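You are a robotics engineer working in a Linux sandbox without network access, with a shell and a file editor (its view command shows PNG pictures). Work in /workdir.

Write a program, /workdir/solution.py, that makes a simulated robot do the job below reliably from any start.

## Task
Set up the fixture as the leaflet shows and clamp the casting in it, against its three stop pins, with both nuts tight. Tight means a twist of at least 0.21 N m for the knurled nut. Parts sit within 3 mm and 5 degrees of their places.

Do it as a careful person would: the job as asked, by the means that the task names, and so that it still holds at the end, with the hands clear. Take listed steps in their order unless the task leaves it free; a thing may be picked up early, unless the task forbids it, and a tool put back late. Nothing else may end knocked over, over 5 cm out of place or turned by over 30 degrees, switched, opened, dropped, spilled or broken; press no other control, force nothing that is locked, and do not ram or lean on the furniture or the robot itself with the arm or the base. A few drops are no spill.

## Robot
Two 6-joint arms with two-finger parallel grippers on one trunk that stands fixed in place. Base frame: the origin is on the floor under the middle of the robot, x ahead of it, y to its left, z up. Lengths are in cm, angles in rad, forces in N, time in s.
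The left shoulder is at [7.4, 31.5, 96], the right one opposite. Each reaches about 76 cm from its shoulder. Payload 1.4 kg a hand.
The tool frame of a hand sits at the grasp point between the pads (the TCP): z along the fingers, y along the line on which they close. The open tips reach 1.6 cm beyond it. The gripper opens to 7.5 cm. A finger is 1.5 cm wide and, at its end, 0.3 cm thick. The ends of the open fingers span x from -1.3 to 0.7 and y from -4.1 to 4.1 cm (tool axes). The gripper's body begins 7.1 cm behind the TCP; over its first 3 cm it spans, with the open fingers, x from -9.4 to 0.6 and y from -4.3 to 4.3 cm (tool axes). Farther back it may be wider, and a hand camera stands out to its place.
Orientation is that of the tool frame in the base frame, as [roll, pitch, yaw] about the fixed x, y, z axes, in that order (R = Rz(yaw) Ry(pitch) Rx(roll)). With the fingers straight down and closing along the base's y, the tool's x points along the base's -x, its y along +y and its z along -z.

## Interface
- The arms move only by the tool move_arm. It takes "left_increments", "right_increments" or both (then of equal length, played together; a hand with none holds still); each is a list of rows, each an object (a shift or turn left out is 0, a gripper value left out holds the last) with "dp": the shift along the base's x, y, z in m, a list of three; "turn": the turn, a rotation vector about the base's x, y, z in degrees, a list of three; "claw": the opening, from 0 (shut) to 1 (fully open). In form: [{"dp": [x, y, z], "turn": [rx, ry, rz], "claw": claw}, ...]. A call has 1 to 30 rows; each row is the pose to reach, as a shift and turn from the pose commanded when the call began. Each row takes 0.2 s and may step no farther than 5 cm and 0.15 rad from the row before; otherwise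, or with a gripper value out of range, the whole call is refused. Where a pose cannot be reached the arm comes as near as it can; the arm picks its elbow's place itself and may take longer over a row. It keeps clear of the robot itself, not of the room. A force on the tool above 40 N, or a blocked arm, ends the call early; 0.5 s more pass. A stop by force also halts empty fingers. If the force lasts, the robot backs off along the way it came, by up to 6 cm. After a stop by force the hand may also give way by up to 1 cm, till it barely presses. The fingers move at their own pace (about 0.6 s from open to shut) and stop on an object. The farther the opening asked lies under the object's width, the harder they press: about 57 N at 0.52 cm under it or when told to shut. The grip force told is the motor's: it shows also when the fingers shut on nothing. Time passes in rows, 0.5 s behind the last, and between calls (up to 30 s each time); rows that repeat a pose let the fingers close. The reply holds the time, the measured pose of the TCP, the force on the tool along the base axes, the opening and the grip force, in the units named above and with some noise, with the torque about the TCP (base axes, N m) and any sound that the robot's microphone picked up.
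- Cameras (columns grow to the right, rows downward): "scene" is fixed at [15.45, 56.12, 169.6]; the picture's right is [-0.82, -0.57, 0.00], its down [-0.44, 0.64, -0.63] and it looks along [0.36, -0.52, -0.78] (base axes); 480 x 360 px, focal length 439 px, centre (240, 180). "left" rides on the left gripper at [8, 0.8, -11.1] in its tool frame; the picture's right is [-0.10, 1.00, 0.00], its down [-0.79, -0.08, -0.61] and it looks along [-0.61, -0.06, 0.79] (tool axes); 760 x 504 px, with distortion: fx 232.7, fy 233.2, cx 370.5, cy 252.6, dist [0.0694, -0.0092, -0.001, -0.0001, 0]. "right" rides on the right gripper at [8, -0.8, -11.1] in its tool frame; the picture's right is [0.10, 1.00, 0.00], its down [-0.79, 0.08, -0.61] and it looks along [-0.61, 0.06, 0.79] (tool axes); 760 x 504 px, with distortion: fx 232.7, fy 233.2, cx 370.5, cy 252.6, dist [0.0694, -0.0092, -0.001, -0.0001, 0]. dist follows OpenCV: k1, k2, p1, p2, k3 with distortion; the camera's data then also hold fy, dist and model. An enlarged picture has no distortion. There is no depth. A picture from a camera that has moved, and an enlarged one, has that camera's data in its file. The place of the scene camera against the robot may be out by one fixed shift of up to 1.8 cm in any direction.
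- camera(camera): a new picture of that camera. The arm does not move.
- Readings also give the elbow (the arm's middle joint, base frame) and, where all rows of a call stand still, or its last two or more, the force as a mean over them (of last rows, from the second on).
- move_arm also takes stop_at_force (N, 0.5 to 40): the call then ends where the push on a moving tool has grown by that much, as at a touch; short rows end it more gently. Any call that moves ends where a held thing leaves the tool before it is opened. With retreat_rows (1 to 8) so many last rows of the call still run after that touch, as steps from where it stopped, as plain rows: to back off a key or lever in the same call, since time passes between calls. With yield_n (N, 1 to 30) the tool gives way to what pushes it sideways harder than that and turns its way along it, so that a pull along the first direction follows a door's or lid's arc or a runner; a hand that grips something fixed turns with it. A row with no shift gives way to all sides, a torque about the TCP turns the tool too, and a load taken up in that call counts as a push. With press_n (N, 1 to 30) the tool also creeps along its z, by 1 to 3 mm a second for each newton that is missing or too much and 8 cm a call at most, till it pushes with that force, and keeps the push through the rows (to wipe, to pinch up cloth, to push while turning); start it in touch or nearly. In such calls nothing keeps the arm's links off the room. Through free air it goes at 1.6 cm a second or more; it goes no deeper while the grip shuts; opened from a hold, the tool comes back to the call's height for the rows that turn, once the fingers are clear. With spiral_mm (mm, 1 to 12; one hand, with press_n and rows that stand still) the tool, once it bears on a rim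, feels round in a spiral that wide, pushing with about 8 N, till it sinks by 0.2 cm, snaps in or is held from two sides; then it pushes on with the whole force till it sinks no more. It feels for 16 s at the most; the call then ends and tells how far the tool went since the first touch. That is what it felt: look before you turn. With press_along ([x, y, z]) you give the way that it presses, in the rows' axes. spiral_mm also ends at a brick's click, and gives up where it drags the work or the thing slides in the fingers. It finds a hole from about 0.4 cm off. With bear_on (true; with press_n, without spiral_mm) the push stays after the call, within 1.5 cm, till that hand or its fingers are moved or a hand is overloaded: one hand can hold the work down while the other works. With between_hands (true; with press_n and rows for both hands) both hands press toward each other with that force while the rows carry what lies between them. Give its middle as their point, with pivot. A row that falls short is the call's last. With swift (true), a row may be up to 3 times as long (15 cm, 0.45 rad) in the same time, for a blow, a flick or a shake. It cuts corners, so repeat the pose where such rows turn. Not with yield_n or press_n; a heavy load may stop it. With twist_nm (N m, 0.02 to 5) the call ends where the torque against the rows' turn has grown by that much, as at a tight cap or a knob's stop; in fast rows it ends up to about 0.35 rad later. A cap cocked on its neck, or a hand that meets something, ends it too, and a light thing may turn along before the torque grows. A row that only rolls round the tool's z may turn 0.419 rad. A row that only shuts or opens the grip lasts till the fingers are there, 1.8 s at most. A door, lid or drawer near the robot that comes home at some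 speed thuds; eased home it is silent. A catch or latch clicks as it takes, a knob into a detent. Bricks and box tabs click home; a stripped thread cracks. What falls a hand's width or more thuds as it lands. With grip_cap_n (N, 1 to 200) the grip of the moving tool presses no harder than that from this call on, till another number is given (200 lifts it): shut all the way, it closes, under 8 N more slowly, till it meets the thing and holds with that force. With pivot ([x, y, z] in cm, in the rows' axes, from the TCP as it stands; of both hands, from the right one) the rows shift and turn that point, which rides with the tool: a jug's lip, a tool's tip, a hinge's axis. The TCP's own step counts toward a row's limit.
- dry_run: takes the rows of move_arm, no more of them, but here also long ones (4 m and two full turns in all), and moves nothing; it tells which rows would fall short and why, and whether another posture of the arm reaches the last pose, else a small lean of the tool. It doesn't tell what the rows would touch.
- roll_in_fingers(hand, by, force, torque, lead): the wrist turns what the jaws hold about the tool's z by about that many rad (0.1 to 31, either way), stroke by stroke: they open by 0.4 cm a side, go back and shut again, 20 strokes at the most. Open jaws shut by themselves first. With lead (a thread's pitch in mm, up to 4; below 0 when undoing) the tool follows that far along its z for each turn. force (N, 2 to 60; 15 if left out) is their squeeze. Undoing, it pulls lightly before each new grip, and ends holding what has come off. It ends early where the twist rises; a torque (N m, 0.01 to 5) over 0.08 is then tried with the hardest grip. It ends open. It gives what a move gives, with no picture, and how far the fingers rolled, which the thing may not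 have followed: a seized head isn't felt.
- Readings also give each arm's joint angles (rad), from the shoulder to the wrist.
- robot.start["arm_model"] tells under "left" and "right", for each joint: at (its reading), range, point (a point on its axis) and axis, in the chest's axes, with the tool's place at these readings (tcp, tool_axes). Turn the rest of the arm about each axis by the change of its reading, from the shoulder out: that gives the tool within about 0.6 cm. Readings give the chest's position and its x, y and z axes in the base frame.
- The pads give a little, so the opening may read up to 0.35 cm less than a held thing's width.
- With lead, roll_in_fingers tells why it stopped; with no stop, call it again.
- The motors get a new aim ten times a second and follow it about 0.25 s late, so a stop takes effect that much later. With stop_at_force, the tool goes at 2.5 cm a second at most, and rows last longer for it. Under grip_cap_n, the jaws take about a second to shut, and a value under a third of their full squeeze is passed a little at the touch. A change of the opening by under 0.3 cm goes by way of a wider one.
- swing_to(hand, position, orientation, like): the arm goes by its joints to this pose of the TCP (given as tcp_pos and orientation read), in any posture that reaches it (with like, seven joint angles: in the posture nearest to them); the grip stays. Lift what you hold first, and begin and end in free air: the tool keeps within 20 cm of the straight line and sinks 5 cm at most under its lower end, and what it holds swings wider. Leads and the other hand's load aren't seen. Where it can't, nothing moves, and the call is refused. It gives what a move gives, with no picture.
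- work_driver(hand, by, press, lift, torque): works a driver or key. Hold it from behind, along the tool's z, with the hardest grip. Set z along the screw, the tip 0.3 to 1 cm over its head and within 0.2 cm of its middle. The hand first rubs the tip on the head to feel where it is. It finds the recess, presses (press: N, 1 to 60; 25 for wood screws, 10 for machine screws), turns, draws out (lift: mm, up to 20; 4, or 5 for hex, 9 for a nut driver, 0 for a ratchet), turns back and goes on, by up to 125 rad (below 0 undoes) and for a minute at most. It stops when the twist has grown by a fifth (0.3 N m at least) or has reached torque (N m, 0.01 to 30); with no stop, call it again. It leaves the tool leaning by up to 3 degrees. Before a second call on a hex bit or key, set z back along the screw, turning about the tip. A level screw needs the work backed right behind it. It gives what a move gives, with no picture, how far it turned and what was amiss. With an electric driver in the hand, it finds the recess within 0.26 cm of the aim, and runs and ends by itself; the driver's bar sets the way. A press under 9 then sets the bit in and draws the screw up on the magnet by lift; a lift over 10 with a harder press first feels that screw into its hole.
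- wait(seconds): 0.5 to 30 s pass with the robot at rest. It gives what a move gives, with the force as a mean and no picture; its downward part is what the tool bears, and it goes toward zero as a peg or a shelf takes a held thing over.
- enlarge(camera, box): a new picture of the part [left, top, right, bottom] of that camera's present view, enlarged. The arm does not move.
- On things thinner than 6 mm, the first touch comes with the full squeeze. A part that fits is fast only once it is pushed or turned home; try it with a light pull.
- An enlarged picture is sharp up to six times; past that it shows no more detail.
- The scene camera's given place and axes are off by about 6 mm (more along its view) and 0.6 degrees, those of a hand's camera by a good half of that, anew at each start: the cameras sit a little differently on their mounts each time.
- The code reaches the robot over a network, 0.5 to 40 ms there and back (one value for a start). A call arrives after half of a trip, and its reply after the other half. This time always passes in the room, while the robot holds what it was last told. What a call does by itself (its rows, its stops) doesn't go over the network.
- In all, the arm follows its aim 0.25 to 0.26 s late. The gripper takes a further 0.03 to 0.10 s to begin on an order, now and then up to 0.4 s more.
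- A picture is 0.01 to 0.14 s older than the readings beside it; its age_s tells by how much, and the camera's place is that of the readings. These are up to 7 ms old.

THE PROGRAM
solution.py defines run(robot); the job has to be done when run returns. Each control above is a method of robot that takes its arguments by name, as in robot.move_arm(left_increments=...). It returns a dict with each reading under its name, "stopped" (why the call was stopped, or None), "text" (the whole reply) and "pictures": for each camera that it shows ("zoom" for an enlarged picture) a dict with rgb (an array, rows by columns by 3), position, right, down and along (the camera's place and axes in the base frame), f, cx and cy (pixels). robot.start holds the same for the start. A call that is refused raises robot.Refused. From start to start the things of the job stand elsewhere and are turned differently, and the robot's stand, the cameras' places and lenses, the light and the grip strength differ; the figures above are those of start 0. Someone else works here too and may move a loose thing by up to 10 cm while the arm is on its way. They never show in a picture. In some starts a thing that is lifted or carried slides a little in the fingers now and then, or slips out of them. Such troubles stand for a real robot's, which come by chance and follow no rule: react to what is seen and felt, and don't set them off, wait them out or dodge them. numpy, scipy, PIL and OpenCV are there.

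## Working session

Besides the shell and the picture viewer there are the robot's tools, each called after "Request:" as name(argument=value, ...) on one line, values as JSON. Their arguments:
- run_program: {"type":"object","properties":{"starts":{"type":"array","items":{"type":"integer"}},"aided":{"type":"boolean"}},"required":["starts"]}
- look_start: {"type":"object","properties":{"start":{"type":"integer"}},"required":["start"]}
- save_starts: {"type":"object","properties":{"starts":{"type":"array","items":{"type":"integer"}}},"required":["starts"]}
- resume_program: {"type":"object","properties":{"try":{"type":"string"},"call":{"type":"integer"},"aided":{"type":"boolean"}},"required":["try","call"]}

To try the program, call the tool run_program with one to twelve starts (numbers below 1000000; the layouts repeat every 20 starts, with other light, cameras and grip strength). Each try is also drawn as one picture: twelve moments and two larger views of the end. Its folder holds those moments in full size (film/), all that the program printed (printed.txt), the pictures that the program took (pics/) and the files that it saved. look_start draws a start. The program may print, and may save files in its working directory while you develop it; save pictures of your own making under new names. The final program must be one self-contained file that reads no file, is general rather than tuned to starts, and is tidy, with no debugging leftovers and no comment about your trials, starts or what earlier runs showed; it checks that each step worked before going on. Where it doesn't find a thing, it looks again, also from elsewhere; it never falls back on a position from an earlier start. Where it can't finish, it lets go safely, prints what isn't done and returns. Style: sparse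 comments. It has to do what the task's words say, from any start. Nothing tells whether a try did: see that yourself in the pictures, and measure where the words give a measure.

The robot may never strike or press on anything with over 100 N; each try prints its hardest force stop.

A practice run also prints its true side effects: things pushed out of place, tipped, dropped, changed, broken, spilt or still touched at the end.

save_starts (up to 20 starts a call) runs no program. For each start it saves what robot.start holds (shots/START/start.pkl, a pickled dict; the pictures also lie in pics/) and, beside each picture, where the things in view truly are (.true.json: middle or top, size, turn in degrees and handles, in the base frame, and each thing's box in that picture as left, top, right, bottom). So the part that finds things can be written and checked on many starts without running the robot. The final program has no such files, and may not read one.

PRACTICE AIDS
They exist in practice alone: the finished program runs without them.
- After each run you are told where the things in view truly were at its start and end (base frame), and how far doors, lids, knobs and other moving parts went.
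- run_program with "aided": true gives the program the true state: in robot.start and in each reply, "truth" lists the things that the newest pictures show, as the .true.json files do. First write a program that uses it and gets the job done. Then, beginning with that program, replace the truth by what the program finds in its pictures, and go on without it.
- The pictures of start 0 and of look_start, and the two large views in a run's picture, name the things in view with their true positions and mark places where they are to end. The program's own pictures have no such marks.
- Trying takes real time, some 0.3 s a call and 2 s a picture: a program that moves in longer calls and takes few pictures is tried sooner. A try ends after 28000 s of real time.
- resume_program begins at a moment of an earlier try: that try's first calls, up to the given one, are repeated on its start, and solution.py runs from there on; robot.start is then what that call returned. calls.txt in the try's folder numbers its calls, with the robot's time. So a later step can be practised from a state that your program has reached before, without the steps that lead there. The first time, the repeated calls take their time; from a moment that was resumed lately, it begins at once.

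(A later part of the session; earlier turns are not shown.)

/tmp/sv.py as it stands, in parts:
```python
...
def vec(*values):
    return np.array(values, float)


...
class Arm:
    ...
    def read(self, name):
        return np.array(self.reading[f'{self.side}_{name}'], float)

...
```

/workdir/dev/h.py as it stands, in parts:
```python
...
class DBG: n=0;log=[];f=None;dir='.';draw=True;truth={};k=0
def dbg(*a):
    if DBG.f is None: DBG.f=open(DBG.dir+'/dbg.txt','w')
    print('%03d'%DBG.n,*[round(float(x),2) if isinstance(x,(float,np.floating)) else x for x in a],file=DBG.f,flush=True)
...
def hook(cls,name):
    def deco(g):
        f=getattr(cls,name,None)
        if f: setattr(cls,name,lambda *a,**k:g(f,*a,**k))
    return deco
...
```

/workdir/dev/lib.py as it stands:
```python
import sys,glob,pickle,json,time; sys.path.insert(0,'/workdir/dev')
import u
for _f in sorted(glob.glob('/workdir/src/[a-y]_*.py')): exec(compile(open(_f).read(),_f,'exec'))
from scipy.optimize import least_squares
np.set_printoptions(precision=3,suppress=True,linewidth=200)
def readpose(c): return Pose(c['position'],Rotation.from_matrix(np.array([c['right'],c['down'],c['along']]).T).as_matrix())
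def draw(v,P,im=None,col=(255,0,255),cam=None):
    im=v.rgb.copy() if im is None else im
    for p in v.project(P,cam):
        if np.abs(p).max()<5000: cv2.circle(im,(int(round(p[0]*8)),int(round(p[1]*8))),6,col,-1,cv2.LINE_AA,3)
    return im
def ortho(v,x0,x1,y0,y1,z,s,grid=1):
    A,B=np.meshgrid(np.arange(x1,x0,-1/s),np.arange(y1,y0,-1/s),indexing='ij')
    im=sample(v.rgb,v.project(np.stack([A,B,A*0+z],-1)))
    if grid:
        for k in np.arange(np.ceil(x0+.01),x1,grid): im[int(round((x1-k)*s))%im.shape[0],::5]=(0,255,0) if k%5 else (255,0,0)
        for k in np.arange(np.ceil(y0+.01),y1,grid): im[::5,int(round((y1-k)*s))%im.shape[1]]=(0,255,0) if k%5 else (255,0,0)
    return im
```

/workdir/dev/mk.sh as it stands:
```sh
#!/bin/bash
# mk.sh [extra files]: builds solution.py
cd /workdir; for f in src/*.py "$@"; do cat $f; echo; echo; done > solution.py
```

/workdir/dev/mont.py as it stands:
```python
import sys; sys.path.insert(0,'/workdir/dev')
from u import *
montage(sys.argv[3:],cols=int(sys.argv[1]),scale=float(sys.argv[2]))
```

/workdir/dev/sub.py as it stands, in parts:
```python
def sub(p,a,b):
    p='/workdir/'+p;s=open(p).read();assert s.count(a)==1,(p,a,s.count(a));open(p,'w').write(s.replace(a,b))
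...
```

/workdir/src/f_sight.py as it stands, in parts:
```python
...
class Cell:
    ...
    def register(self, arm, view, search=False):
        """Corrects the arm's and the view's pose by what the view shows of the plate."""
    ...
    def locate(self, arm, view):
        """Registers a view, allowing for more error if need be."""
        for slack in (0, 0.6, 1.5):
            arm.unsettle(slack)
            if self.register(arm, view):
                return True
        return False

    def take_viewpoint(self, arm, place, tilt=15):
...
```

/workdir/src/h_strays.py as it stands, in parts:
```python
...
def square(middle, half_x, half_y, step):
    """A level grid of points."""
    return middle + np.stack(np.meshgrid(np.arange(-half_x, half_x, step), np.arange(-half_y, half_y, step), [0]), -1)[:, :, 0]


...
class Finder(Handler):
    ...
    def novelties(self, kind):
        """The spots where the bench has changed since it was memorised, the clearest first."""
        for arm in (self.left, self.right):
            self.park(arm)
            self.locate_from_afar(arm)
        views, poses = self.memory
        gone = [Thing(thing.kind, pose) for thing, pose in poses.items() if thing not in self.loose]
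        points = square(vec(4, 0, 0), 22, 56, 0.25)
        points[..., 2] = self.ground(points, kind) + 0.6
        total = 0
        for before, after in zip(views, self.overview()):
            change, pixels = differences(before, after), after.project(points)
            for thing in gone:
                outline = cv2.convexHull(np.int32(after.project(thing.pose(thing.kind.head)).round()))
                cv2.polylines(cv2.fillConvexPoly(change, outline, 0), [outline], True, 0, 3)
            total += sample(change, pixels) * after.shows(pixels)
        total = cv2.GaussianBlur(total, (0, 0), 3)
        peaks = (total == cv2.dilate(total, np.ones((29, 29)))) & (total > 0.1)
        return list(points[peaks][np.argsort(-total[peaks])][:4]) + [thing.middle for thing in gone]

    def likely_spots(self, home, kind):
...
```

```bash
cd /workdir; cat dev/h.py; cat dev/x11.py; cat dev/replay.py dev/off.py; head -60 runs/029_start1/dbg.txt
```

```text
import pickle,time,os,sys,traceback
np.set_printoptions(precision=2,suppress=True,linewidth=250,floatmode="fixed",sign=" ")
D=vec(1,1,1,57.3,57.3,57.3)
class DBG: n=0;log=[];f=None;dir='.';draw=True;truth={};k=0
def dbg(*a):
    if DBG.f is None: DBG.f=open(DBG.dir+'/dbg.txt','w')
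    print('%03d'%DBG.n,*[round(float(x),2) if isinstance(x,(float,np.floating)) else x for x in a],file=DBG.f,flush=True)
class Logged:
    def __init__(s,r): s.r=r;s.start=DBG.start=pickle.load(open(RESUME,'rb'))['start'] if RESUME else dict(r.start);s.Refused=getattr(r,'Refused',Exception)
    def __getattr__(s,name):
        def call(**k):
            r=getattr(s.r,name)(**k);DBG.n+=1
            DBG.log.append((name,k,{a:({c:{x:y for x,y in p.items() if x!='rgb'} for c,p in b.items()} if a=='pictures' else b) for a,b in r.items()}))
            if r.get('truth'): DBG.truth=r['truth']
            if r.get('stopped'): dbg('STOPPED',r['stopped'])
            t=r.get('text','')
            for w in ('reach','sound','heard','clear of','thud','click'):
                if w in t: dbg('TEXT',[l for l in t.split('\n') if w in l][0][:260]);break
            return r
        return call
def _draw(view,pts,tag,col=(255,0,255)):
    if not DBG.draw: return
    if getattr(view,'im',None) is None: view.im=view.rgb.copy();view.n=DBG.n
    for p in view.project(pts):
        if np.abs(p).max()<5000: cv2.circle(view.im,(int(round(p[0]*8)),int(round(p[1]*8))),6,col,-1,cv2.LINE_AA,3)
    cv2.imwrite(DBG.dir+'/o_%03d.jpg'%view.n,view.im[...,::-1],[1,88])
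_fe=fit_edges
def fit_edges(view,model,*a,**k):
    f=_fe(view,model,*a,**k);DBG.fit=f;DBG.model=model;return f
def _last(view,col):
    P,_,c,_=DBG.model(DBG.fit.values,None);p=view.pose;view.pose=c;_draw(view,P,'',col);view.pose=p
def hook(cls,name):
    def deco(g):
        f=getattr(cls,name,None)
        if f: setattr(cls,name,lambda *a,**k:g(f,*a,**k))
    return deco
@hook(Cell,'register')
def _(f,c,arm,view,*a,**k):
    p=arm.pose;r=f(c,arm,view,*a,**k);dbg(' reg',arm.side[0],r,DBG.fit.support,DBG.fit.count,p.to(arm.pose)*D);_last(view,(0,255,0));return r
@hook(Cell,'calibrate')
def _(f,c,arm,view,*a,**k):
    p=arm.mount;r=f(c,arm,view,*a,**k);dbg(' cal',arm.side[0],r,DBG.fit.support,DBG.fit.count,p.to(arm.mount)*D);_last(view,(0,255,255));return r
def _say(x): return '%s %s lean%.0f yaw%.0f'%(x.kind.name,x.pose.p,x.pose.lean,x.pose.yaw)
@hook(Cell,'survey')
def _(f,c,arm):
    t=time.time();f(c,arm);dbg(' survey',time.time()-t,'; '.join(_say(x) for x in c.loose))
    for x in c.loose: _draw(DBG.view,x.pose(x.edges(DBG.view.pose.p,.15)[0]),'')
@hook(Finder,'sightings')
def _(f,c,arm,view,kind,spot,*a):
    t=time.time();r=f(c,arm,view,kind,spot,*a);b=sorted(r,key=lambda e:-e[0])[:4]
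    dbg(' sight',spot,time.time()-t,'; '.join('m%.2f %s'%(m,_say(x)) for m,x in b))
    for m,x in b[:1]: _draw(view,x.pose(x.edges(view.pose.p,.15)[0]),'')
    return r
@hook(Finder,'examine')
def _(f,c,arm,kind,spot):
    r=f(c,arm,kind,spot);dbg('EXAMINE',kind.name,spot,r,_say(c.loose[0]) if r else '');return r
@hook(Finder,'hunt')
def _(f,c,arm,kind):
    dbg('HUNT',kind.name);return f(c,arm,kind)
@hook(Retriever,'best_move')
def _(f,c,arm,thing):
    t=time.time();r=f(c,arm,thing);dbg('MOVE',arm.side,_say(thing),time.time()-t,_move(r));return r
def _att(R): return 'h%.0f t%.0f l%.0f'%(bearing(np.cross(R[:,1],Z)),np.degrees(np.arctan2(R[:,2]@unit(np.cross(R[:,1],Z)),-R[2,2])),np.degrees(np.arcsin(R[2,1])))
def _move(r):
    if not r: return None
    g,spot,axes=r;e=Pose((0,0,0),axes@g.in_hand.R)
    return 'grasp %.2f %s o%.1f at%.1f len%d -> %s %s => lean %.0f dir %.0f yaw %.0f'%(g.merit,_att(g.tool.R),g.opening,g.hold.point[2],g.hold.lengthwise,spot,_att(axes),e.lean,bearing(e.R[:,2]),e.yaw)
_fb=fit_body
def fit_body(view,body,*a,**k):
    f=_fb(view,body,*a,**k);DBG.fits.append((f,DBG.model,f.support));return f
DBG.fits=[]
def _chosen(view,pose,col=(255,0,255)):
    s=' '.join('%.2f%s'%(x[2],'*' if x[0].pose is pose else '') for x in DBG.fits)
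    for f,m,_ in DBG.fits:
        if f.pose is pose: DBG.fit,DBG.model=f,m;_last(view,col)
    return s
@hook(Cell,'find_again')
def _(f,c,arm,thing,*a,**k):
    DBG.fits=[];p=thing.pose;r=f(c,arm,thing,*a,**k);dbg(' again',thing.kind.name,r,_chosen(DBG.view,thing.pose),p.to(thing.pose)*D);return r
@hook(Cell,'fit_held')
def _(f,c,arm,view,*a,**k):
    DBG.fits=[];p=arm.in_hand;r=f(c,arm,view,*a,**k);dbg(' held',r,_chosen(view,arm.held.pose),p.to(arm.in_hand)*D,'at',arm.held.pose(Z*arm.held.kind.low),arm.held.pose.lean,arm.held.pose.yaw);return r
@hook(Handler,'inspect')
def _(f,c,arm,thing,*a,**k):
    DBG.fits=[];r=f(c,arm,thing,*a,**k);dbg('INSPECT',thing.kind.name,_chosen(DBG.view,r),r and thing.pose.to(r)*D);return r
@hook(Handler,'plan')
def _(f,c,arm,thing,seat,*a,**k):
    t=time.time();r=f(c,arm,thing,seat,*a,**k);dbg('PLAN',thing.kind.name,thing.pose.p,seat.p,*['h%.0f t%.0f o%.1f m%.2f'%(s.heading,s.tilt,s.opening,s.merit) for s in r],time.time()-t);return r
@hook(Handler,'lift_of')
def _(f,c,arm,seat):
    r=f(c,arm,seat);dbg('  lift',r,((arm.pose*arm.in_hand)(Z*arm.held.kind.low)-seat.p)[:2]);return r
KINDS={k.name:k for k in (PAD,PIN,POST,WASHER,NUT,STRAP,CASTING)}
def _pack(v):
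    if isinstance(v,Thing): return ('T',v.kind.name,v.pose.p,v.pose.R)
    if isinstance(v,Pose): return ('P',v.p,v.R)
    if isinstance(v,list): return [_pack(x) for x in v]
    return v
def _unpack(v):
    if isinstance(v,tuple) and v[0]=='T': return Thing(KINDS[v[1]],Pose(*v[2:]))
    if isinstance(v,tuple) and v[0]=='P': return Pose(*v[1:])
    if isinstance(v,list): return [_unpack(x) for x in v]
    return v
def checkpoint(c):
    st={'n':DBG.n,'start':DBG.start,'cell':{k:_pack(v) for k,v in vars(c).items() if k not in('robot','left','right','studs','bolts')}}
    for a in (c.left,c.right):
        st[a.side]={k:_pack(v) for k,v in vars(a).items() if k not in('robot','chain','friction','casing','lens')};st[a.side+'f']=vars(a.friction)
        st[a.side]['reading']={k:v for k,v in a.reading.items() if k!='pictures'}
    pickle.dump(st,open(DBG.dir+'/ck_%03d.pkl'%DBG.n,'wb'));dbg('CHECKPOINT')
RESUME=None
def resume(c):
    if not RESUME: return False
    st=pickle.load(open(RESUME,'rb'));DBG.n=st['n']
    for k,v in st['cell'].items(): setattr(c,k,_unpack(v))
    for a in (c.left,c.right):
        for k,v in st[a.side].items(): setattr(a,k,_unpack(v))
        vars(a.friction).update(st[a.side+'f'])
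    return True
@hook(Camera,'view')
def _(f,cam,*a,**k):
    DBG.view=f(cam,*a,**k);DBG.view.n0=DBG.n;DBG.poses[DBG.n]=DBG.view;_thin();return DBG.view
DBG.poses={}
def _thin():
    for n in list(DBG.poses)[-6:-5]:
        DBG.poses[n]=type('P',(),{'pose':DBG.poses[n].pose})
@hook(Cell,'find_scene_camera')
def _(f,c):
    f(c);dbg('SCENE',DBG.fit.support,DBG.fit.count,(c.left.base*c.scene.first_pose).to(c.scene_pose)*D);_last(DBG.view,(0,255,0))
@hook(Finder,'novelties')
def _(f,c,kind):
    t=time.time();r=f(c,kind);dbg('NOVEL',time.time()-t,[v.n0 for v in c.memory[0]],*r);return r
@hook(Arm,'nudge')
def _(f,arm,goal,pt,*a,**k):
    p=arm.pose;r=f(arm,goal,pt,*a,**k);dbg('  nudge',goal(pt)-p(pt),'->',goal(pt)-arm.pose(pt),(arm.pose.to(goal)*D)[3:].round(1));return r
@hook(Arm,'go')
def _(f,arm,goal,*a,**k):
    r=f(arm,goal,*a,**k);dbg('  go',arm.pose.to(goal)*D,'F',arm.read('wrist_force'));return r
@hook(Arm,'grip')
def _(f,arm,o,*a,**k):
    p=arm.pose;r=f(arm,o,*a,**k);dbg('  grip',o,r,arm.read('finger_force'),p.to(arm.pose)*D);return r
_run=run
def run(robot):
    try: _run(Logged(robot))
    finally:
        pickle.dump((({k:v for k,v in DBG.start.items()}),DBG.log),open(DBG.dir+'/log.pkl','wb'))
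        pickle.dump({n:(v.pose.p,v.pose.R) for n,v in DBG.poses.items()},open(DBG.dir+'/poses.pkl','wb'))
DBG.views={}
@hook(Arm,'look')
def _(f,arm,*a,**k):
    v=f(arm,*a,**k)
    if os.environ.get('KEEP'): DBG.views[DBG.n]=(v,arm)
    return v
@hook(Arm,'travel')
def _(f,arm,goal,*a,**k):
    r=f(arm,goal,*a,**k);dbg('  travel',arm.side[0],arm.pose.to(goal)*D,'elb',arm.motors[2],'fr',np.degrees(arm.friction.state[:,0]),np.degrees(arm.friction.state[:,1]));return r
@hook(Job,'turn_nut')
def _(f,c,arm,nut,*a,**k):
    r=f(c,arm,nut,*a,**k);dbg('  turn',k.get('twist_nm'),r,bool(arm.reading['stopped']),nut.pose.p[2],arm.read('wrist_force'),arm.reading['t']);return r
DBG.t0=time.time();DBG.dropped=set();DBG.rng=np.random.default_rng(3)
class Enough(BaseException): pass
@hook(Handler,'bring')
def _(f,c,arm,seat,stance,lift):
    key=(arm.held.kind.name,tuple(seat.p))
    if arm.held.kind in ((PAD,PIN,POST) if c.robot.start['left_tcp_pos'][0]>25 else (STRAP,WASHER,NUT)) and key not in DBG.dropped:
        DBG.dropped.add(key)
        route=arm.route(c.carrying(arm,seat.moved(4*Z),stance),CARRY)
        arm.drive(route[:int(len(route)*DBG.rng.uniform(.1,.9))+1])
        dbg('DROP',arm.held.kind.name,(arm.pose*arm.in_hand).p)
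        arm.grip(arm.width+1);arm.grip(0)
    return f(c,arm,seat,stance,lift)
@hook(Job,'persist')
def _(f,c,name,*a):
    if c.robot.start['left_tcp_pos'][0]>25 and name=='casting': return False
    dbg('STEP',name,c.left.reading['t'],time.time()-DBG.t0);return f(c,name,*a)
@hook(Retriever,'review')
def _(f,c,*a):
    if len(c.misses)>7: raise Enough
    return f(c,*a)
# replay.py run_dir [solution]: feeds recorded replies to the current solution
import sys,pickle,glob,os,shutil,numpy as np
from PIL import Image
d=sys.argv[1];start,log=pickle.load(open(d+'/log.pkl','rb'))
PICS=sorted((f for f in glob.glob(d+'/pics/*.png') if '/000_' not in f),key=lambda f:int(os.path.basename(f).split('_')[0]))
PICS=PICS[len(PICS)-sum(len(l[2].get('pictures') or ()) for l in log):]
class End(BaseException): pass
class R:
    Refused=type('Refused',(Exception,),{})
    def __init__(s): s.start=start;s.i=0
    def __getattr__(s,name):
        def call(**k):
            if name=='swing_to' and (s.i>=len(log) or log[s.i][0]!=name): raise s.Refused
            if name=='move_arm' and os.environ.get('SKIP') and s.i<len(log) and log[s.i][0]!=name: return s.last
            if name in('camera','enlarge'):
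                while s.i<len(log) and log[s.i][0]=='move_arm' and os.environ.get('SKIP'): s.i+=1
            if s.i>=len(log) or log[s.i][0]!=name: print('replay ends at',s.i,name);raise End
            r=dict(log[s.i][2]);s.i+=1
            if r.get('pictures'): r['pictures']={c:dict(p,rgb=np.array(Image.open(PICS.pop(0)).convert('RGB'))) for c,p in r['pictures'].items()}
            if name=='move_arm': s.last=r
            return r
        return call
g={};exec(compile(open('/workdir/solution.py').read(),'solution.py','exec'),g)
shutil.rmtree('/tmp/rp',ignore_errors=True);os.makedirs('/tmp/rp');g['DBG'].dir='/tmp/rp'
try: g['run'](R())
except End: pass
if os.environ.get('KEEP'):
    pickle.dump({n:(v.pose.p,v.pose.R) for n,(v,a) in g['DBG'].views.items()}|{a.side:(a.mount.p,a.mount.R) for v,a in g['DBG'].views.values()},open(d+'/views.pkl','wb'))
import os
exec(open('/workdir/dev/lib.py').read())
exec(open('/workdir/dev/h.py').read());DBG.dir='/tmp';DBG.draw=False
out,arms,start=pickle.load(open('/workdir/dev/drops8.pkl','rb'))
class R: pass
R.start=start
def job(stage=0):
    c=Job(R)
    for a in (c.left,c.right): a.base=Pose(arms[a.side][2],arms[a.side][3])
    c.blocks.append(Body([Prism(rectangle(-1.05,8.97,16,34.1),BENCH,0)],Pose()))
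    pegs=[(PAD,1,18.3),(PAD,1,22.8),(PAD,1,27.3),(PIN,1,31.8),(PIN,7,18.3),(PIN,7,22.8),(POST,7,27.3),(POST,7,31.8)]
    seats=[(k,*h) for k in (PAD,PIN,POST) for h in HOLES[k.name]]
    for i,(p,s) in enumerate(zip(pegs,seats)):
        if i<stage: c.placed.append(Thing(s[0],Pose((*s[1:],0))))
        elif i>stage: c.loose.append(Thing(p[0],Pose((*p[1:],0))))
    if stage>8: c.placed.append(Thing(CASTING,CASTING_SEAT))
    c.loose+=[Thing(NUT,Pose((-8,20,BENCH))),Thing(NUT,Pose((-12,28,BENCH))),Thing(WASHER,Pose((1.4,39.5,-.2))),Thing(WASHER,Pose((6.6,39.5,-.2)))]
    return c
002   travel l [ 0.03 -0.04 -0.21  0.27  0.58 -0.00] elb 2.04 fr [ 0.08  0.20  0.00  0.00  0.10  0.07] [ 0.21  0.62  0.45  0.42  0.29  0.26]
004   travel r [-0.04 -0.00 -0.02  0.39  0.09  0.33] elb 1.54 fr [-0.07 -0.02  0.01 -0.00 -0.12 -0.09] [ 0.34  0.82  0.46  0.42  0.28  0.39]
005  cal r True 0.9 120 [ 0.28 -0.08 -0.07  0.00  0.07  0.09]
007   travel r [ 0.02 -0.33 -0.05 -0.61  0.05 -0.35] elb 0.78 fr [-0.13 -0.02  0.02  0.04 -0.02 -0.10] [ 0.29  0.82  0.45  0.39  0.34  0.38]
008  reg r True 0.93 524 [-1.66 -1.03 -0.57  0.49  2.59  1.37]
009   travel r [-0.02  0.23 -0.19 -0.08  0.46  0.16] elb 1.53 fr [-0.05  0.13  0.01  0.07  0.04 -0.02] [ 0.24  0.71  0.45  0.38  0.30  0.33]
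010  reg r False 0.13 104 [ 0.00  0.00  0.00  0.00  0.00  0.00]
010  reg r False 0.11 88 [ 0.00  0.00  0.00  0.00  0.00  0.00]
010  reg r False 0.2 161 [ 0.00  0.00  0.00  0.00  0.00  0.00]
011  survey 12.63 casting [ -3.48 -28.60  -2.20] lean0 yaw-6; strap [  1.35 -36.90  -0.43] lean0 yaw-6; strap [  1.74 -42.09  -0.42] lean0 yaw7
012   travel r [ 0.14  0.10 -0.10  0.18  0.13  0.43] elb 2.03 fr [-0.03  0.27  0.01  0.01 -0.06 -0.10] [ 0.25  0.65  0.45  0.34  0.24  0.28]
013   travel l [ 0.29 -0.01  0.23 -0.06 -0.67 -0.39] elb 1.55 fr [ 0.07  0.21 -0.05 -0.02  0.06 -0.01] [ 0.21  0.63  0.50  0.44  0.26  0.18]
014  cal l True 0.92 120 [-0.16 -0.43 -0.12  0.19  0.05 -0.06]
016   travel l [ 0.25  0.27  0.21 -0.05 -0.21  0.49] elb 1.02 fr [-0.02  0.20 -0.10  0.01  0.09  0.01] [ 0.14  0.63  0.53  0.42  0.28  0.19]
017  reg l True 0.87 483 [-3.27  1.95  0.25 -3.04 -2.10  1.39]
018   travel l [ 0.08  0.00  0.08 -0.30 -0.20  0.10] elb 1.54 fr [-0.06  0.19 -0.12 -0.00 -0.01  0.01] [ 0.17  0.64  0.52  0.41  0.35  0.19]
019  reg l True 0.79 580 [ 0.93  0.36  0.66 -0.05 -0.59  0.21]
020  survey 12.12 casting [ -3.48 -28.60  -2.20] lean0 yaw-6; strap [  1.35 -36.90  -0.43] lean0 yaw-6; strap [  1.74 -42.09  -0.42] lean0 yaw7; knurled nut [-13.60  16.47  -1.99] lean0 yaw0; knurled nut [-6.77 22.10 -1.98] lean0 yaw0; stop pin [ 1.28 18.22 -0.01] lean0 yaw0; rest pad [  1.27  22.73   0.00] lean0 yaw-0; heel post [ 1.32 27.23 -0.01] lean0 yaw0; rest pad [  1.28  31.73   0.00] lean0 yaw-0; washer [ 1.40 39.46 -0.20] lean0 yaw-0; stop pin [ 6.80 18.21 -0.01] lean0 yaw-0; heel post [ 6.82 22.72 -0.01] lean0 yaw0; rest pad [  6.73  27.23   0.00] lean0 yaw0; stop pin [ 6.80 31.73 -0.02] lean0 yaw-0; washer [ 6.60 39.46 -0.21] lean0 yaw0
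021   travel l [-0.28  0.13 -0.08  0.20  0.56 -0.08] elb 2.04 fr [-0.12  0.14 -0.10  0.10 -0.01 -0.06] [ 0.14  0.66  0.53  0.48  0.35  0.22]
022 SCENE 0.9 582 [ 2.04 -1.17 -0.82 -0.12  0.68  0.02]
025 PLAN stop pin [ 1.28 18.22 -0.01] [ 5.79 -5.50  0.00] h-14 t44 o3.4 m0.80 h-49 t44 o3.4 m0.75 3.63
026   travel l [ 0.04 -0.14  0.22 -0.06 -0.39 -0.05] elb 1.91 fr [-0.06  0.02 -0.09  0.06 -0.01 -0.06] [ 0.17  0.59  0.53  0.50  0.35  0.22]
027  again stop pin True 0.89* 0.59 0.40 [ 0.28 -0.28 -0.00 -0.21  0.27 -0.00]
029  again stop pin True 0.89* [-0.04  0.02 -0.08 -0.12 -0.15  0.00]
030   nudge [-0.01 -0.20 -0.65] -> [ 0.13 -0.10  0.04] [ 0.20 -0.60  0.20]
031   nudge [ 0.13 -0.10  0.04] -> [ 0.09 -0.02 -0.00] [ 0.40 -0.50  0.40]
032   grip 0 1.26 58.8 [ 0.01 -0.01  0.01 -0.09 -0.04  0.08]
033   go [ 0.36 -0.09  0.66 -0.30 -1.25  0.00] F [-1.10  0.20 -3.00]
034 DROP stop pin [  0.74  18.15   5.12] 44
035   grip 2.0 1.99 0.1 [ 0.09 -0.01  0.18 -0.05 -0.32  0.01]
036   go [-0.03  0.01  0.05  0.05  0.20  0.00] F [-2.40  1.60 -2.10]
037   travel l [-0.17 -0.05 -0.27  0.01  0.80 -0.05] elb 2.04 fr [ 0.04 -0.01 -0.09 -0.04  0.02  0.01] [ 0.16  0.69  0.54  0.49  0.41  0.26]
038  reg l True 0.84 635 [-0.05 -0.04 -0.00  0.03  0.04 -0.06]
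039  reg r False 0.16 138 [ 0.00  0.00  0.00  0.00  0.00  0.00]
039  reg r False 0.17 139 [ 0.00  0.00  0.00  0.00  0.00  0.00]
039  reg r False 0.18 151 [ 0.00  0.00  0.00  0.00  0.00  0.00]
042 NOVEL 13.17 [23, 24, 25] [  3.75  18.75   0.60] [ 24.00 -10.00  -1.40] [14.75 -0.25 -1.40] [19.25 -4.75 -1.40] [  1.28  18.22   1.29]
043 TRUTH stop pin (array([  3.50,  18.00,   0.70]), 90, -106.0) [0.8, 34.8, 21.5, 27.7, 2.3]
044  sight [  3.75  18.75   0.60] 6.66 m1.35 stop pin [  2.22  17.99   0.99] lean92 yaw77; m0.98 stop pin [  1.95  17.10   1.74] lean103 yaw91; m0.96 stop pin [  2.47  17.69   1.17] lean75 yaw55; m0.96 stop pin [  3.35  17.64   0.63] lean67 yaw43
044 VIEW None 1.35 (array([-0.01, -0.31,  0.24]), 92, 90)
045   travel l [-0.11  0.29 -0.24  0.40  0.48 -0.04] elb 0.95 fr [-0.03  0.10 -0.09  0.02  0.02 -0.09] [ 0.14  0.74  0.54  0.46  0.41  0.22]
046  reg l True 0.81 531 [-0.17  0.34  0.21  0.39  0.17  0.35]
047  sight [  3.75  18.75   0.60] 9.18 m1.39 stop pin [  2.14  18.50   0.89] lean89 yaw74; m0.89 stop pin [  2.57  18.47   1.81] lean110 yaw73; m0.88 stop pin [  1.94  18.56   1.00] lean105 yaw74; m0.82 stop pin [  5.13  17.64   0.68] lean71 yaw-108
047 VIEW 0 1.39 (array([-0.11,  0.15,  0.21]), 89, 90)
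048   travel l [-0.35 -0.07 -1.00  0.25  1.14  0.16] elb 0.83 fr [ 0.02  0.29  0.02 -0.03  0.04 -0.02] [ 0.16  0.63  0.58  0.48  0.42  0.25]
049  reg l True 0.65 174 [ 0.02 -0.18 -0.20 -0.34  0.11 -0.17]
050  sight [  3.75  18.75   0.60] 7.62 m0.74 stop pin [  2.46  18.64   0.45] lean90 yaw70; m0.74 stop pin [ 5.40 16.78 -0.38] lean4 yaw-0; m0.63 stop pin [  6.11  21.75   1.44] lean107 yaw41; m0.62 stop pin [  6.63  16.56   0.46] lean89 yaw-93
050 VIEW 35 0.74 (array([ 0.18,  0.19, -0.24]), 90, 90)
051   travel l [ 0.06  0.09  0.03 -0.01  0.19  0.14] elb 0.86 fr [ 0.02  0.47 -0.11  0.08  0.04 -0.02] [ 0.16  0.55  0.53  0.44  0.42  0.25]
052  reg l True 0.82 567 [ 0.15  0.13 -0.11  0.18 -0.35 -0.12]
053  sight [  3.75  18.75   0.60] 8.16 m1.42 stop pin [  2.35  18.28   0.57] lean89 yaw74; m1.16 stop pin [  2.22  18.42   0.81] lean97 yaw71; m1.00 stop pin [  2.59  18.14   0.40] lean76 yaw80; m0.79 stop pin [  2.99  18.34   1.10] lean107 yaw66
053 VIEW -35 1.42 (array([ 0.10, -0.07, -0.11]), 89, 90)
054   travel l [-0.28  0.10  0.11 -0.04  0.48 -0.03] elb 2.04 fr [-0.09  0.41 -0.15  0.22 -0.05 -0.12] [ 0.21  0.57  0.52  0.39  0.39  0.22]
057 PLAN stop pin [ 6.80 18.21 -0.01] [ 5.79  7.20  0.00] h3 t32 o3.4 m0.48 h-23 t32 o3.4 m0.79 4.33
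058   travel l [ 0.11 -0.11  0.30 -0.04 -0.13 -0.01] elb 1.22 fr [-0.05  0.42 -0.25  0.32 -0.04 -0.09] [ 0.23  0.58  0.48  0.35  0.39  0.23]
059  again stop pin True 0.91* 0.56 0.44 [ 0.10  0.16 -0.11  0.12  0.17  0.00]
061  again stop pin True 0.85* [-0.06 -0.08  0.01 -0.02 -0.02 -0.00]
062   nudge [ 0.13 -0.08 -0.43] -> [ 0.30 -0.10  0.24] [-0.20 -1.00 -0.00]
063   nudge [ 0.30 -0.10  0.24] -> [ 0.09 -0.04  0.11] [-0.00 -0.50 -0.20]
064   grip 0 1.29 59.5 [ 0.07 -0.03  0.04 -0.05 -0.21 -0.13]
```

```bash
cd /workdir; python3 dev/mont.py 3 0.8 runs/029_start1/o_008.jpg runs/029_start1/o_010.jpg runs/029_start1/o_011.jpg runs/029_start9/o_008.jpg runs/029_start9/o_010.jpg runs/029_start9/o_011.jpg; grep -h -E "^0(08|10) +reg" runs/02[5-9]*/dbg.txt
```

```text
008  reg r True 0.93 524 [-1.66 -1.03 -0.57  0.49  2.59  1.37]
010  reg r False 0.13 104 [ 0.00  0.00  0.00  0.00  0.00  0.00]
010  reg r False 0.11 88 [ 0.00  0.00  0.00  0.00  0.00  0.00]
010  reg r False 0.2 161 [ 0.00  0.00  0.00  0.00  0.00  0.00]
008  reg r True 0.85 414 [-0.02 -1.05  0.35 -0.53 -3.09 -0.73]
010  reg r False 0.15 124 [ 0.00  0.00  0.00  0.00  0.00  0.00]
010  reg r False 0.13 106 [ 0.00  0.00  0.00  0.00  0.00  0.00]
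010  reg r False 0.16 127 [ 0.00  0.00  0.00  0.00  0.00  0.00]
```

View /tmp/m.png

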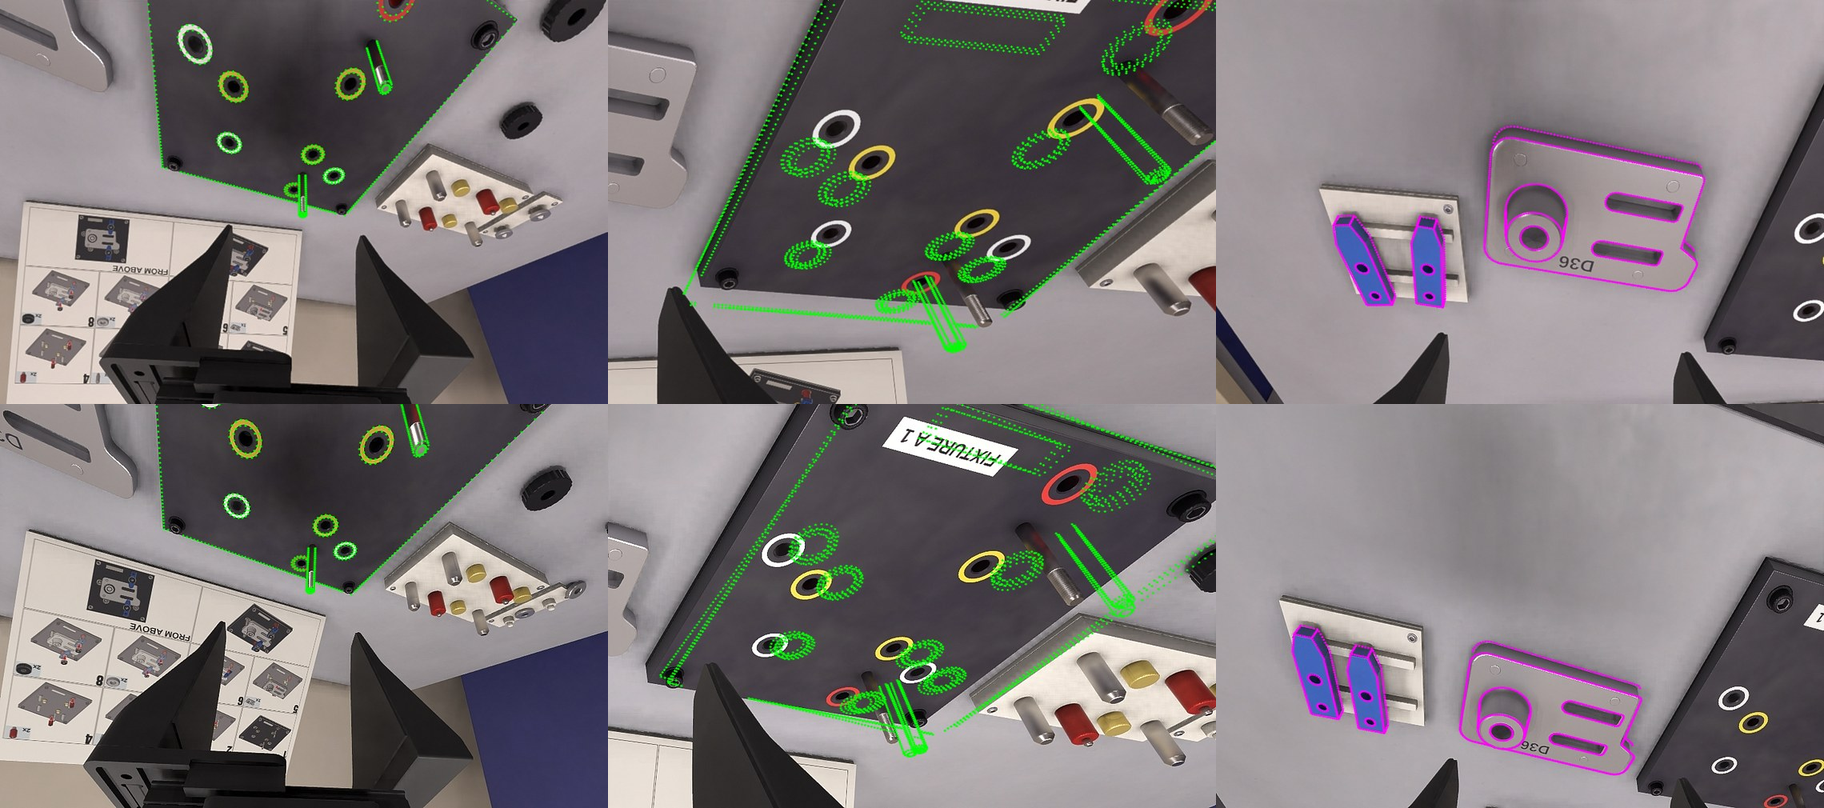

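```bash
cd /workdir; cp -r src /tmp/src_pre30; cat dev/sub.py; cat dev/x12.py; grep -h -E "NOVEL|TRUTH" runs/029_start1/dbg.txt runs/029_start9/dbg.txt
```

```text
def sub(p,a,b):
    p='/workdir/'+p;s=open(p).read();assert s.count(a)==1,(p,a,s.count(a));open(p,'w').write(s.replace(a,b))
def between(p,a,b,new):
    p='/workdir/'+p;s=open(p).read();i=s.index(a);j=s.index(b,i) if b else len(s);open(p,'w').write(s[:i]+new+s[j:])
NAMES={'rest pad':PAD,'stop pin':PIN,'heel post':POST,'thick washer':WASHER,'knurled nut':NUT,'strap clamp':STRAP,'master casting':CASTING}
def truth_of(c,kind):
    known=[t.middle for t in c.loose+c.placed if t.kind is kind]
    ts=[(np.array(t['centre'])-vec(52,0,76),t['tilt'],t['yaw']) for t in DBG.truth if NAMES.get(t['name']) is kind]
    return max(ts,key=lambda t:min([norm(t[0]-k) for k in known],default=0)) if ts else None
def probe(c,arm,kind):
    c.free_hands()
    spots=c.novelties(kind)
    c.robot.camera(camera='scene');tr=truth_of(c,kind);dbg('TRUTH',kind.name,tr,[round(norm(s-tr[0]),1) for s in spots] if tr else '')
    best=None
    if tr and tr[0][2]>-5:
        spot=min(spots,key=lambda s:norm(s-tr[0]))
        if norm(spot-tr[0])>max(3.4,kind.size/2): spot=tr[0]
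        a=arm if arm.sign*spot[1]>-12 else arm.other
        tips = kind.tumbles + ((72, 108) if kind.name in HOLES else ())
        half, found = max(3.4, kind.size / 2), []
        for turn in (None,0,35,-35):
            view=c.close_view(a,spot,turn,kind.frame+half+2.6)
            f=c.sightings(a,view,kind,spot,half,.14,tips,.3);found+=f
            m,t=max(f,key=lambda e:e[0],default=(0,None))
            dbg('VIEW',turn,m,t and (t.middle-tr[0],round(t.pose.lean),tr[1]))
            pickle.dump((view.n0,a.side,kind.name,spot,tr,_pack(a.pose),a.width,_pack(c.loose),_pack(c.placed),_pack(c.blocks[1].corners())),open(DBG.dir+'/v_%03d.pkl'%view.n0,'wb'))
        good=[e for e in found if norm(e[1].middle-tr[0])<1.5]
        best=max(good,key=lambda e:e[0])[1] if good else None
    return best or Thing(kind,Pose(tr[0] if tr else (0,90,0)))
def drops(c):
    rng=np.random.default_rng(int(c.robot.start['left_tcp_pos'][1]*100))
    c.prepare()
    seats={k:[Pose((x,y,0)) for x,y in HOLES[k.name]] for k in (PAD,PIN,POST)}
    seats[WASHER]=seats[NUT]=[Pose((x,y,4.2)) for x,y in STUDS];seats[STRAP]=[Pose(STAGE,yawed(-50)),Pose(STAGE,yawed(110))]
    pegs=c.robot.start['left_tcp_pos'][0]>25
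    if not pegs:
        arm=c.right;c.memorise();t=c.next_of(arm,CASTING)
        to=Pose(t.pose.p+vec(-4,-2,0),yawed(14)) if t.pose.p[0]>-2 else Pose(t.pose.p+vec(5,-1,0),yawed(-14))
        st=c.fetch(arm,CASTING,to);arm.go(c.carrying(arm,to.moved(1.5*Z),st));arm.go(c.carrying(arm,to,st),.4,touching=True);c.let_go(arm,7.5)
        c.loose.insert(0,probe(c,arm,CASTING))
        seat=CASTING_SEAT.moved(vec(-.65,.7,-1.38));st=c.fetch(arm,CASTING,seat);c.bring(arm,seat,st,8.4)
        for lift in (4.7,.6):
            arm.go(c.carrying(arm,seat.moved(lift*Z),st),.7);c.watch(arm,9,search=True);arm.settle(c.carrying(arm,seat.moved(lift*Z),st),arm.in_hand(Z*CASTING.grip),2*ROUGH)
        arm.go(c.carrying(arm,seat,st),.4,touching=True);c.placed.append(c.let_go(arm,7.5))
    for kind in (PIN,PAD,POST) if pegs else (WASHER,NUT,STRAP):
        for seat in seats[kind]:
            arm=c.right if kind is STRAP else c.left
            try:
                c.memorise()
                stance=c.fetch(arm,kind,seat)
                route=arm.route(c.carrying(arm,seat.moved(4*Z),stance),CARRY)
                arm.drive(route[:int(len(route)*(rng.uniform(.05,.5) if pegs else rng.uniform(.5,.9)))+1])
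                dbg('DROP',kind.name,(arm.pose*arm.in_hand).p,stance.tilt)
                arm.held,arm.load=None,0.0
                arm.grip(kind.width+.6)
                c.placed.append(probe(c,arm,kind))
            except Trouble as e:
                dbg('TROUBLE',e);arm.held,arm.load=None,0.0
Finder.hunt=lambda *a:False
_run=lambda robot:drops(Job(robot))
042 NOVEL 13.17 [23, 24, 25] [  3.75  18.75   0.60] [ 24.00 -10.00  -1.40] [14.75 -0.25 -1.40] [19.25 -4.75 -1.40] [  1.28  18.22   1.29]
043 TRUTH stop pin (array([  3.50,  18.00,   0.70]), 90, -106.0) [0.8, 34.8, 21.5, 27.7, 2.3]
074 NOVEL 13.46 [55, 56, 57] [  3.25  18.75   0.60] [14.75 37.00 -1.40] [16.50 15.75 -1.40] [25.75 43.50 -1.40] [  6.80  18.21   1.29]
075 TRUTH stop pin (array([  5.80,  18.50,   2.70]), 0, -90.0) [3.3, 21.0, 11.8, 32.2, 1.8]
106 NOVEL 12.49 [87, 88, 89] [12.50 29.75 -1.40] [15.75 37.50 -1.40] [25.75 43.25 -1.40] [25.75 37.00 -1.40] [  6.80  31.73   1.28]
107 TRUTH stop pin (array([12.60, 30.20, -1.30]), 90, 133.0) [0.5, 8.0, 18.5, 14.8, 6.5]
136 NOVEL 15.93 [119, 120, 121] [  1.75  20.00   0.60] [13.75 37.50 -1.40] [25.75 43.25 -1.40] [25.75  0.50 -1.40] [ 1.27 22.73 -0.01]
137 TRUTH rest pad (array([  1.40,  20.50,   1.40]), 0, -90.0) [1.0, 21.2, 33.4, 31.6, 2.6]
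168 NOVEL 13.19 [149, 150, 151] [14.50 38.25 -1.40] [25.75 43.75 -1.40] [ 25.75 -10.25  -1.40] [ 7.25  6.75  0.60] [ 1.28 31.73 -0.01]
169 TRUTH rest pad (array([  0.30,  31.60,   1.40]), 0, -90.0) [15.9, 28.3, 49.1, 25.8, 1.7]
200 NOVEL 14.28 [181, 182, 183] [ 3.25 14.25 -1.40] [ 25.75 -12.00  -1.40] [12.50  1.25 -1.40] [ 8.25  5.00  0.60] [ 6.73 27.23 -0.01]
201 TRUTH rest pad (array([ 3.40, 13.80, -0.60]), 180, -42.0) [0.9, 34.1, 15.5, 10.1, 13.9]
230 NOVEL 15.0 [213, 214, 215] [13.00 20.00 -1.40] [  6.50  18.50   0.60] [-4.00 14.75 -1.40] [  6.75  23.50   0.60] [  1.32  27.23   1.09]
231 TRUTH heel post (array([13.40, 21.10, -1.10]), 90, 136.0) [1.2, 7.6, 18.5, 7.3, 13.7]
267 NOVEL 14.81 [243, 244, 245] [ 2.00  8.75  0.60] [  3.25  22.75   0.60] [ 25.75 -10.25  -1.40] [16.25 37.00 -1.40] [  6.82  22.72   1.09]
268 TRUTH heel post (array([ 2.50,  8.70,  0.90]), 90, 172.0) [0.6, 14.1, 30.1, 31.5, 14.7]
045 NOVEL 13.18 [23, 24, 25] [ -2.75 -21.75  -1.40] [ -3.25 -35.50  -1.40] [ 10.00   1.75   0.60] [ 25.75 -13.50  -1.40] [  5.31 -27.09  -0.25]
046 TRUTH casting (array([ -1.90, -27.00,   0.70]), 3, -76.0) [5.7, 8.9, 31.1, 30.8, 7.3]
132 NOVEL 10.6 [84, 85, 86] [12.75  0.25 -1.40] [  6.50  16.50   0.60] [ 25.75 -12.00  -1.40] [17.00 34.75 -1.40] [-1.48 39.83 -0.90]
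133 TRUTH washer (array([  6.80,  16.20,   0.30]), 0, -90.0) [17.1, 0.5, 34.0, 21.2, 25.1]
172 NOVEL 10.24 [145, 146, 147] [-10.50   2.00   0.60] [14.25  1.50 -1.40] [ 25.75 -10.75  -1.40] [20.75 -6.50 -1.40] [  3.76  39.46   0.10]
173 TRUTH washer (array([-10.50,   2.20,   0.30]), 0, -32.0) [0.4, 24.8, 38.5, 32.5, 39.9]
202 NOVEL 8.89 [185, 186, 187] [ 9.00 14.50 -1.40] [-8.25 22.00 -1.40] [17.75 34.00 -1.40] [25.75 37.75 -1.40] [-7.06 19.95 -1.11]
203 TRUTH knurled nut (array([ 9.00, 14.10, -0.50]), 90, 173.0) [1.0, 19.0, 21.8, 29.0, 17.1]
232 NOVEL 8.83 [215, 216, 217] [-4.75 11.50  0.60] [-10.00  33.25  -1.40] [ 25.75 -11.75  -1.40] [12.25  0.75 -1.40] [-8.76 31.52 -1.08]
233 TRUTH knurled nut (array([-5.00, 12.10,  0.90]), 0, -126.0) [0.7, 21.9, 39.0, 20.8, 19.9]
263 NOVEL 9.67 [245, 246, 247] [-13.75 -23.25  -1.40] [  8.25 -39.00  -1.40] [ 19.50 -34.25  -1.40] [18.25  0.75 -1.40] [  5.85 -40.93   0.17]
264 TRUTH strap (array([-12.80, -23.60,  -0.90]), 90, 12.0) [1.1, 26.1, 34.0, 39.5, 25.5]
296 NOVEL 9.18 [276, 277, 278] [ -5.25 -19.25  -1.40] [  4.25 -42.50  -1.40] [25.75 16.00 -1.40] [ 8.50 -2.75  0.60] [  5.23 -44.73   0.17]
297 TRUTH strap (array([ -4.90, -19.80,  -1.40]), 0, 1.0) [0.7, 24.5, 47.1, 21.8, 27.0]
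```

```bash
cd /workdir; cat > /tmp/e.py <<'EOF'
exec(open('/workdir/dev/sub.py').read())
sub('src/f_sight.py','''            if self.register(arm, view):
                return True
        return False
''','''            if self.register(arm, view) or slack and self.register(arm, view, search=True):
                return True
        return False
''')
sub('src/h_strays.py','points = square(vec(4, 0, 0), 22, 56, 0.25)','points = square(vec(2, 0, 0), 20, 56, 0.25)')
sub('src/h_strays.py','''        total = cv2.GaussianBlur(total, (0, 0), 3)
''','''        total = cv2.GaussianBlur(total, (0, 0), 3) * np.interp(points[..., 0], (11, 22), (1, 0.4))
''')
sub('src/h_strays.py','''        return list(points[peaks][np.argsort(-total[peaks])][:4]) + [thing.middle for thing in gone]
''','''        spots = list(points[peaks][np.argsort(-total[peaks])])
        return spots[:1] + [thing.middle for thing in gone] + spots[1:4]
''')
EOF
python3 /tmp/e.py; dev/mk.sh dev/h.py dev/x12.py; for s in 1 9; do timeout 300 python3 dev/replay.py runs/029_start$s 2>&1 | tail -2; head -24 /tmp/rp/dbg.txt | cut -c1-220 | grep -v travel; done
```

```text
005  cal r True 0.9 120 [ 0.28 -0.08 -0.07  0.00  0.07  0.09]
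008  reg r True 0.93 524 [-1.66 -1.03 -0.57  0.49  2.59  1.37]
010  reg r False 0.13 104 [ 0.00  0.00  0.00  0.00  0.00  0.00]
010  reg r False 0.11 88 [ 0.00  0.00  0.00  0.00  0.00  0.00]
010  reg r True 0.74 510 [ 2.09 -0.87  0.55 -0.40 -0.26 -0.16]
011  survey 4.96 casting [ -1.07 -29.59  -1.93] lean1 yaw-6; strap [  4.00 -38.14  -0.38] lean0 yaw-6; strap [  4.48 -43.45  -0.39] lean0 yaw7
014  cal l True 0.92 120 [-0.16 -0.43 -0.12  0.19  0.05 -0.06]
017  reg l True 0.87 483 [-3.27  1.95  0.25 -3.04 -2.10  1.39]
019  reg l True 0.79 580 [ 0.93  0.36  0.66 -0.05 -0.59  0.21]
020  survey 5.25 casting [ -1.07 -29.59  -1.93] lean1 yaw-6; strap [  4.00 -38.14  -0.38] lean0 yaw-6; strap [  4.48 -43.45  -0.39] lean0 yaw7; knurled nut [-13.60  16.47  -1.99] lean0 yaw0; knurled nut [-6.77 22.10 -1.9
022 SCENE 0.9 582 [ 2.04 -1.17 -0.82 -0.12  0.68  0.02]
025 PLAN stop pin [ 1.28 18.22 -0.01] [ 5.79 -5.50  0.00] h-14 t44 o3.4 m0.80 h-49 t44 o3.4 m0.75 3.67
027  again stop pin True 0.89* 0.59 0.40 [ 0.28 -0.28 -0.00 -0.21  0.27 -0.00]
029  again stop pin True 0.89* [-0.04  0.02 -0.08 -0.12 -0.15  0.00]
replay ends at 39 enlarge
005  cal r True 0.83 104 [-0.23  0.00  0.27 -0.10 -0.14  0.08]
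008  reg r True 0.85 414 [-0.02 -1.05  0.35 -0.53 -3.09 -0.73]
010  reg r False 0.15 124 [ 0.00  0.00  0.00  0.00  0.00  0.00]
010  reg r False 0.13 106 [ 0.00  0.00  0.00  0.00  0.00  0.00]
010  reg r True 0.76 644 [-1.61  0.67  0.27  1.71 -1.29 -0.03]
011  survey 4.66 casting [  4.38 -28.22  -2.05] lean0 yaw-5; strap [  4.91 -39.74  -0.41] lean0 yaw0; strap [  4.14 -43.51  -0.42] lean0 yaw-0
014  cal l True 0.9 119 [ 0.38 -0.06  0.02  0.32  0.03 -0.15]
017  reg l True 0.91 460 [-2.29 -0.02  0.41 -1.06 -3.12  5.75]
019  reg l True 0.78 679 [-1.28 -0.30  0.31 -0.86 -0.60  0.11]
020  survey 5.18 casting [  4.38 -28.22  -2.05] lean0 yaw-5; strap [  4.91 -39.74  -0.41] lean0 yaw0; strap [  4.14 -43.51  -0.42] lean0 yaw-0; knurled nut [-7.06 19.95 -2.00] lean0 yaw0; knurled nut [-8.75 31.52 -1.97] 
022 SCENE 0.85 549 [ 0.65 -0.41 -0.05 -0.45  0.28  0.91]
025 PLAN casting [  4.38 -28.22  -2.05] [  0.38 -30.22  -2.05] h-5 t14 o6.3 m0.78 h14 t14 o6.3 m0.76 0.17
027  again casting True 0.84* 0.36 0.36 [ 0.36  0.13  0.07  0.27 -0.42  0.22]
029  again casting True 0.77* [-0.04 -0.01  0.11  0.03  0.26 -0.02]
```

```bash
cd /workdir; cat >> dev/h.py <<'EOF'
DBG.t0=time.time()
@hook(Job,'persist')
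def _(f,c,name,*a):
    dbg('STEP',name,c.left.reading['t'],time.time()-DBG.t0);return f(c,name,*a)
@hook(Job,'withdraw')
def _(f,c):
    dbg('WITHDRAW',sys.exc_info()[1],c.left.reading['t'],time.time()-DBG.t0);return f(c)
EOF
sed -i "s/    dbg('STEP',name,c.left.reading\['t'\],time.time()-DBG.t0);return f(c,name,\*a)/    return f(c,name,*a)/" dev/x11.py; dev/mk.sh dev/h.py; python3 -c "exec(open('solution.py').read())"; rm -rf /tmp/src030; cp -r src /tmp/src030
```

```text
(no output)
```

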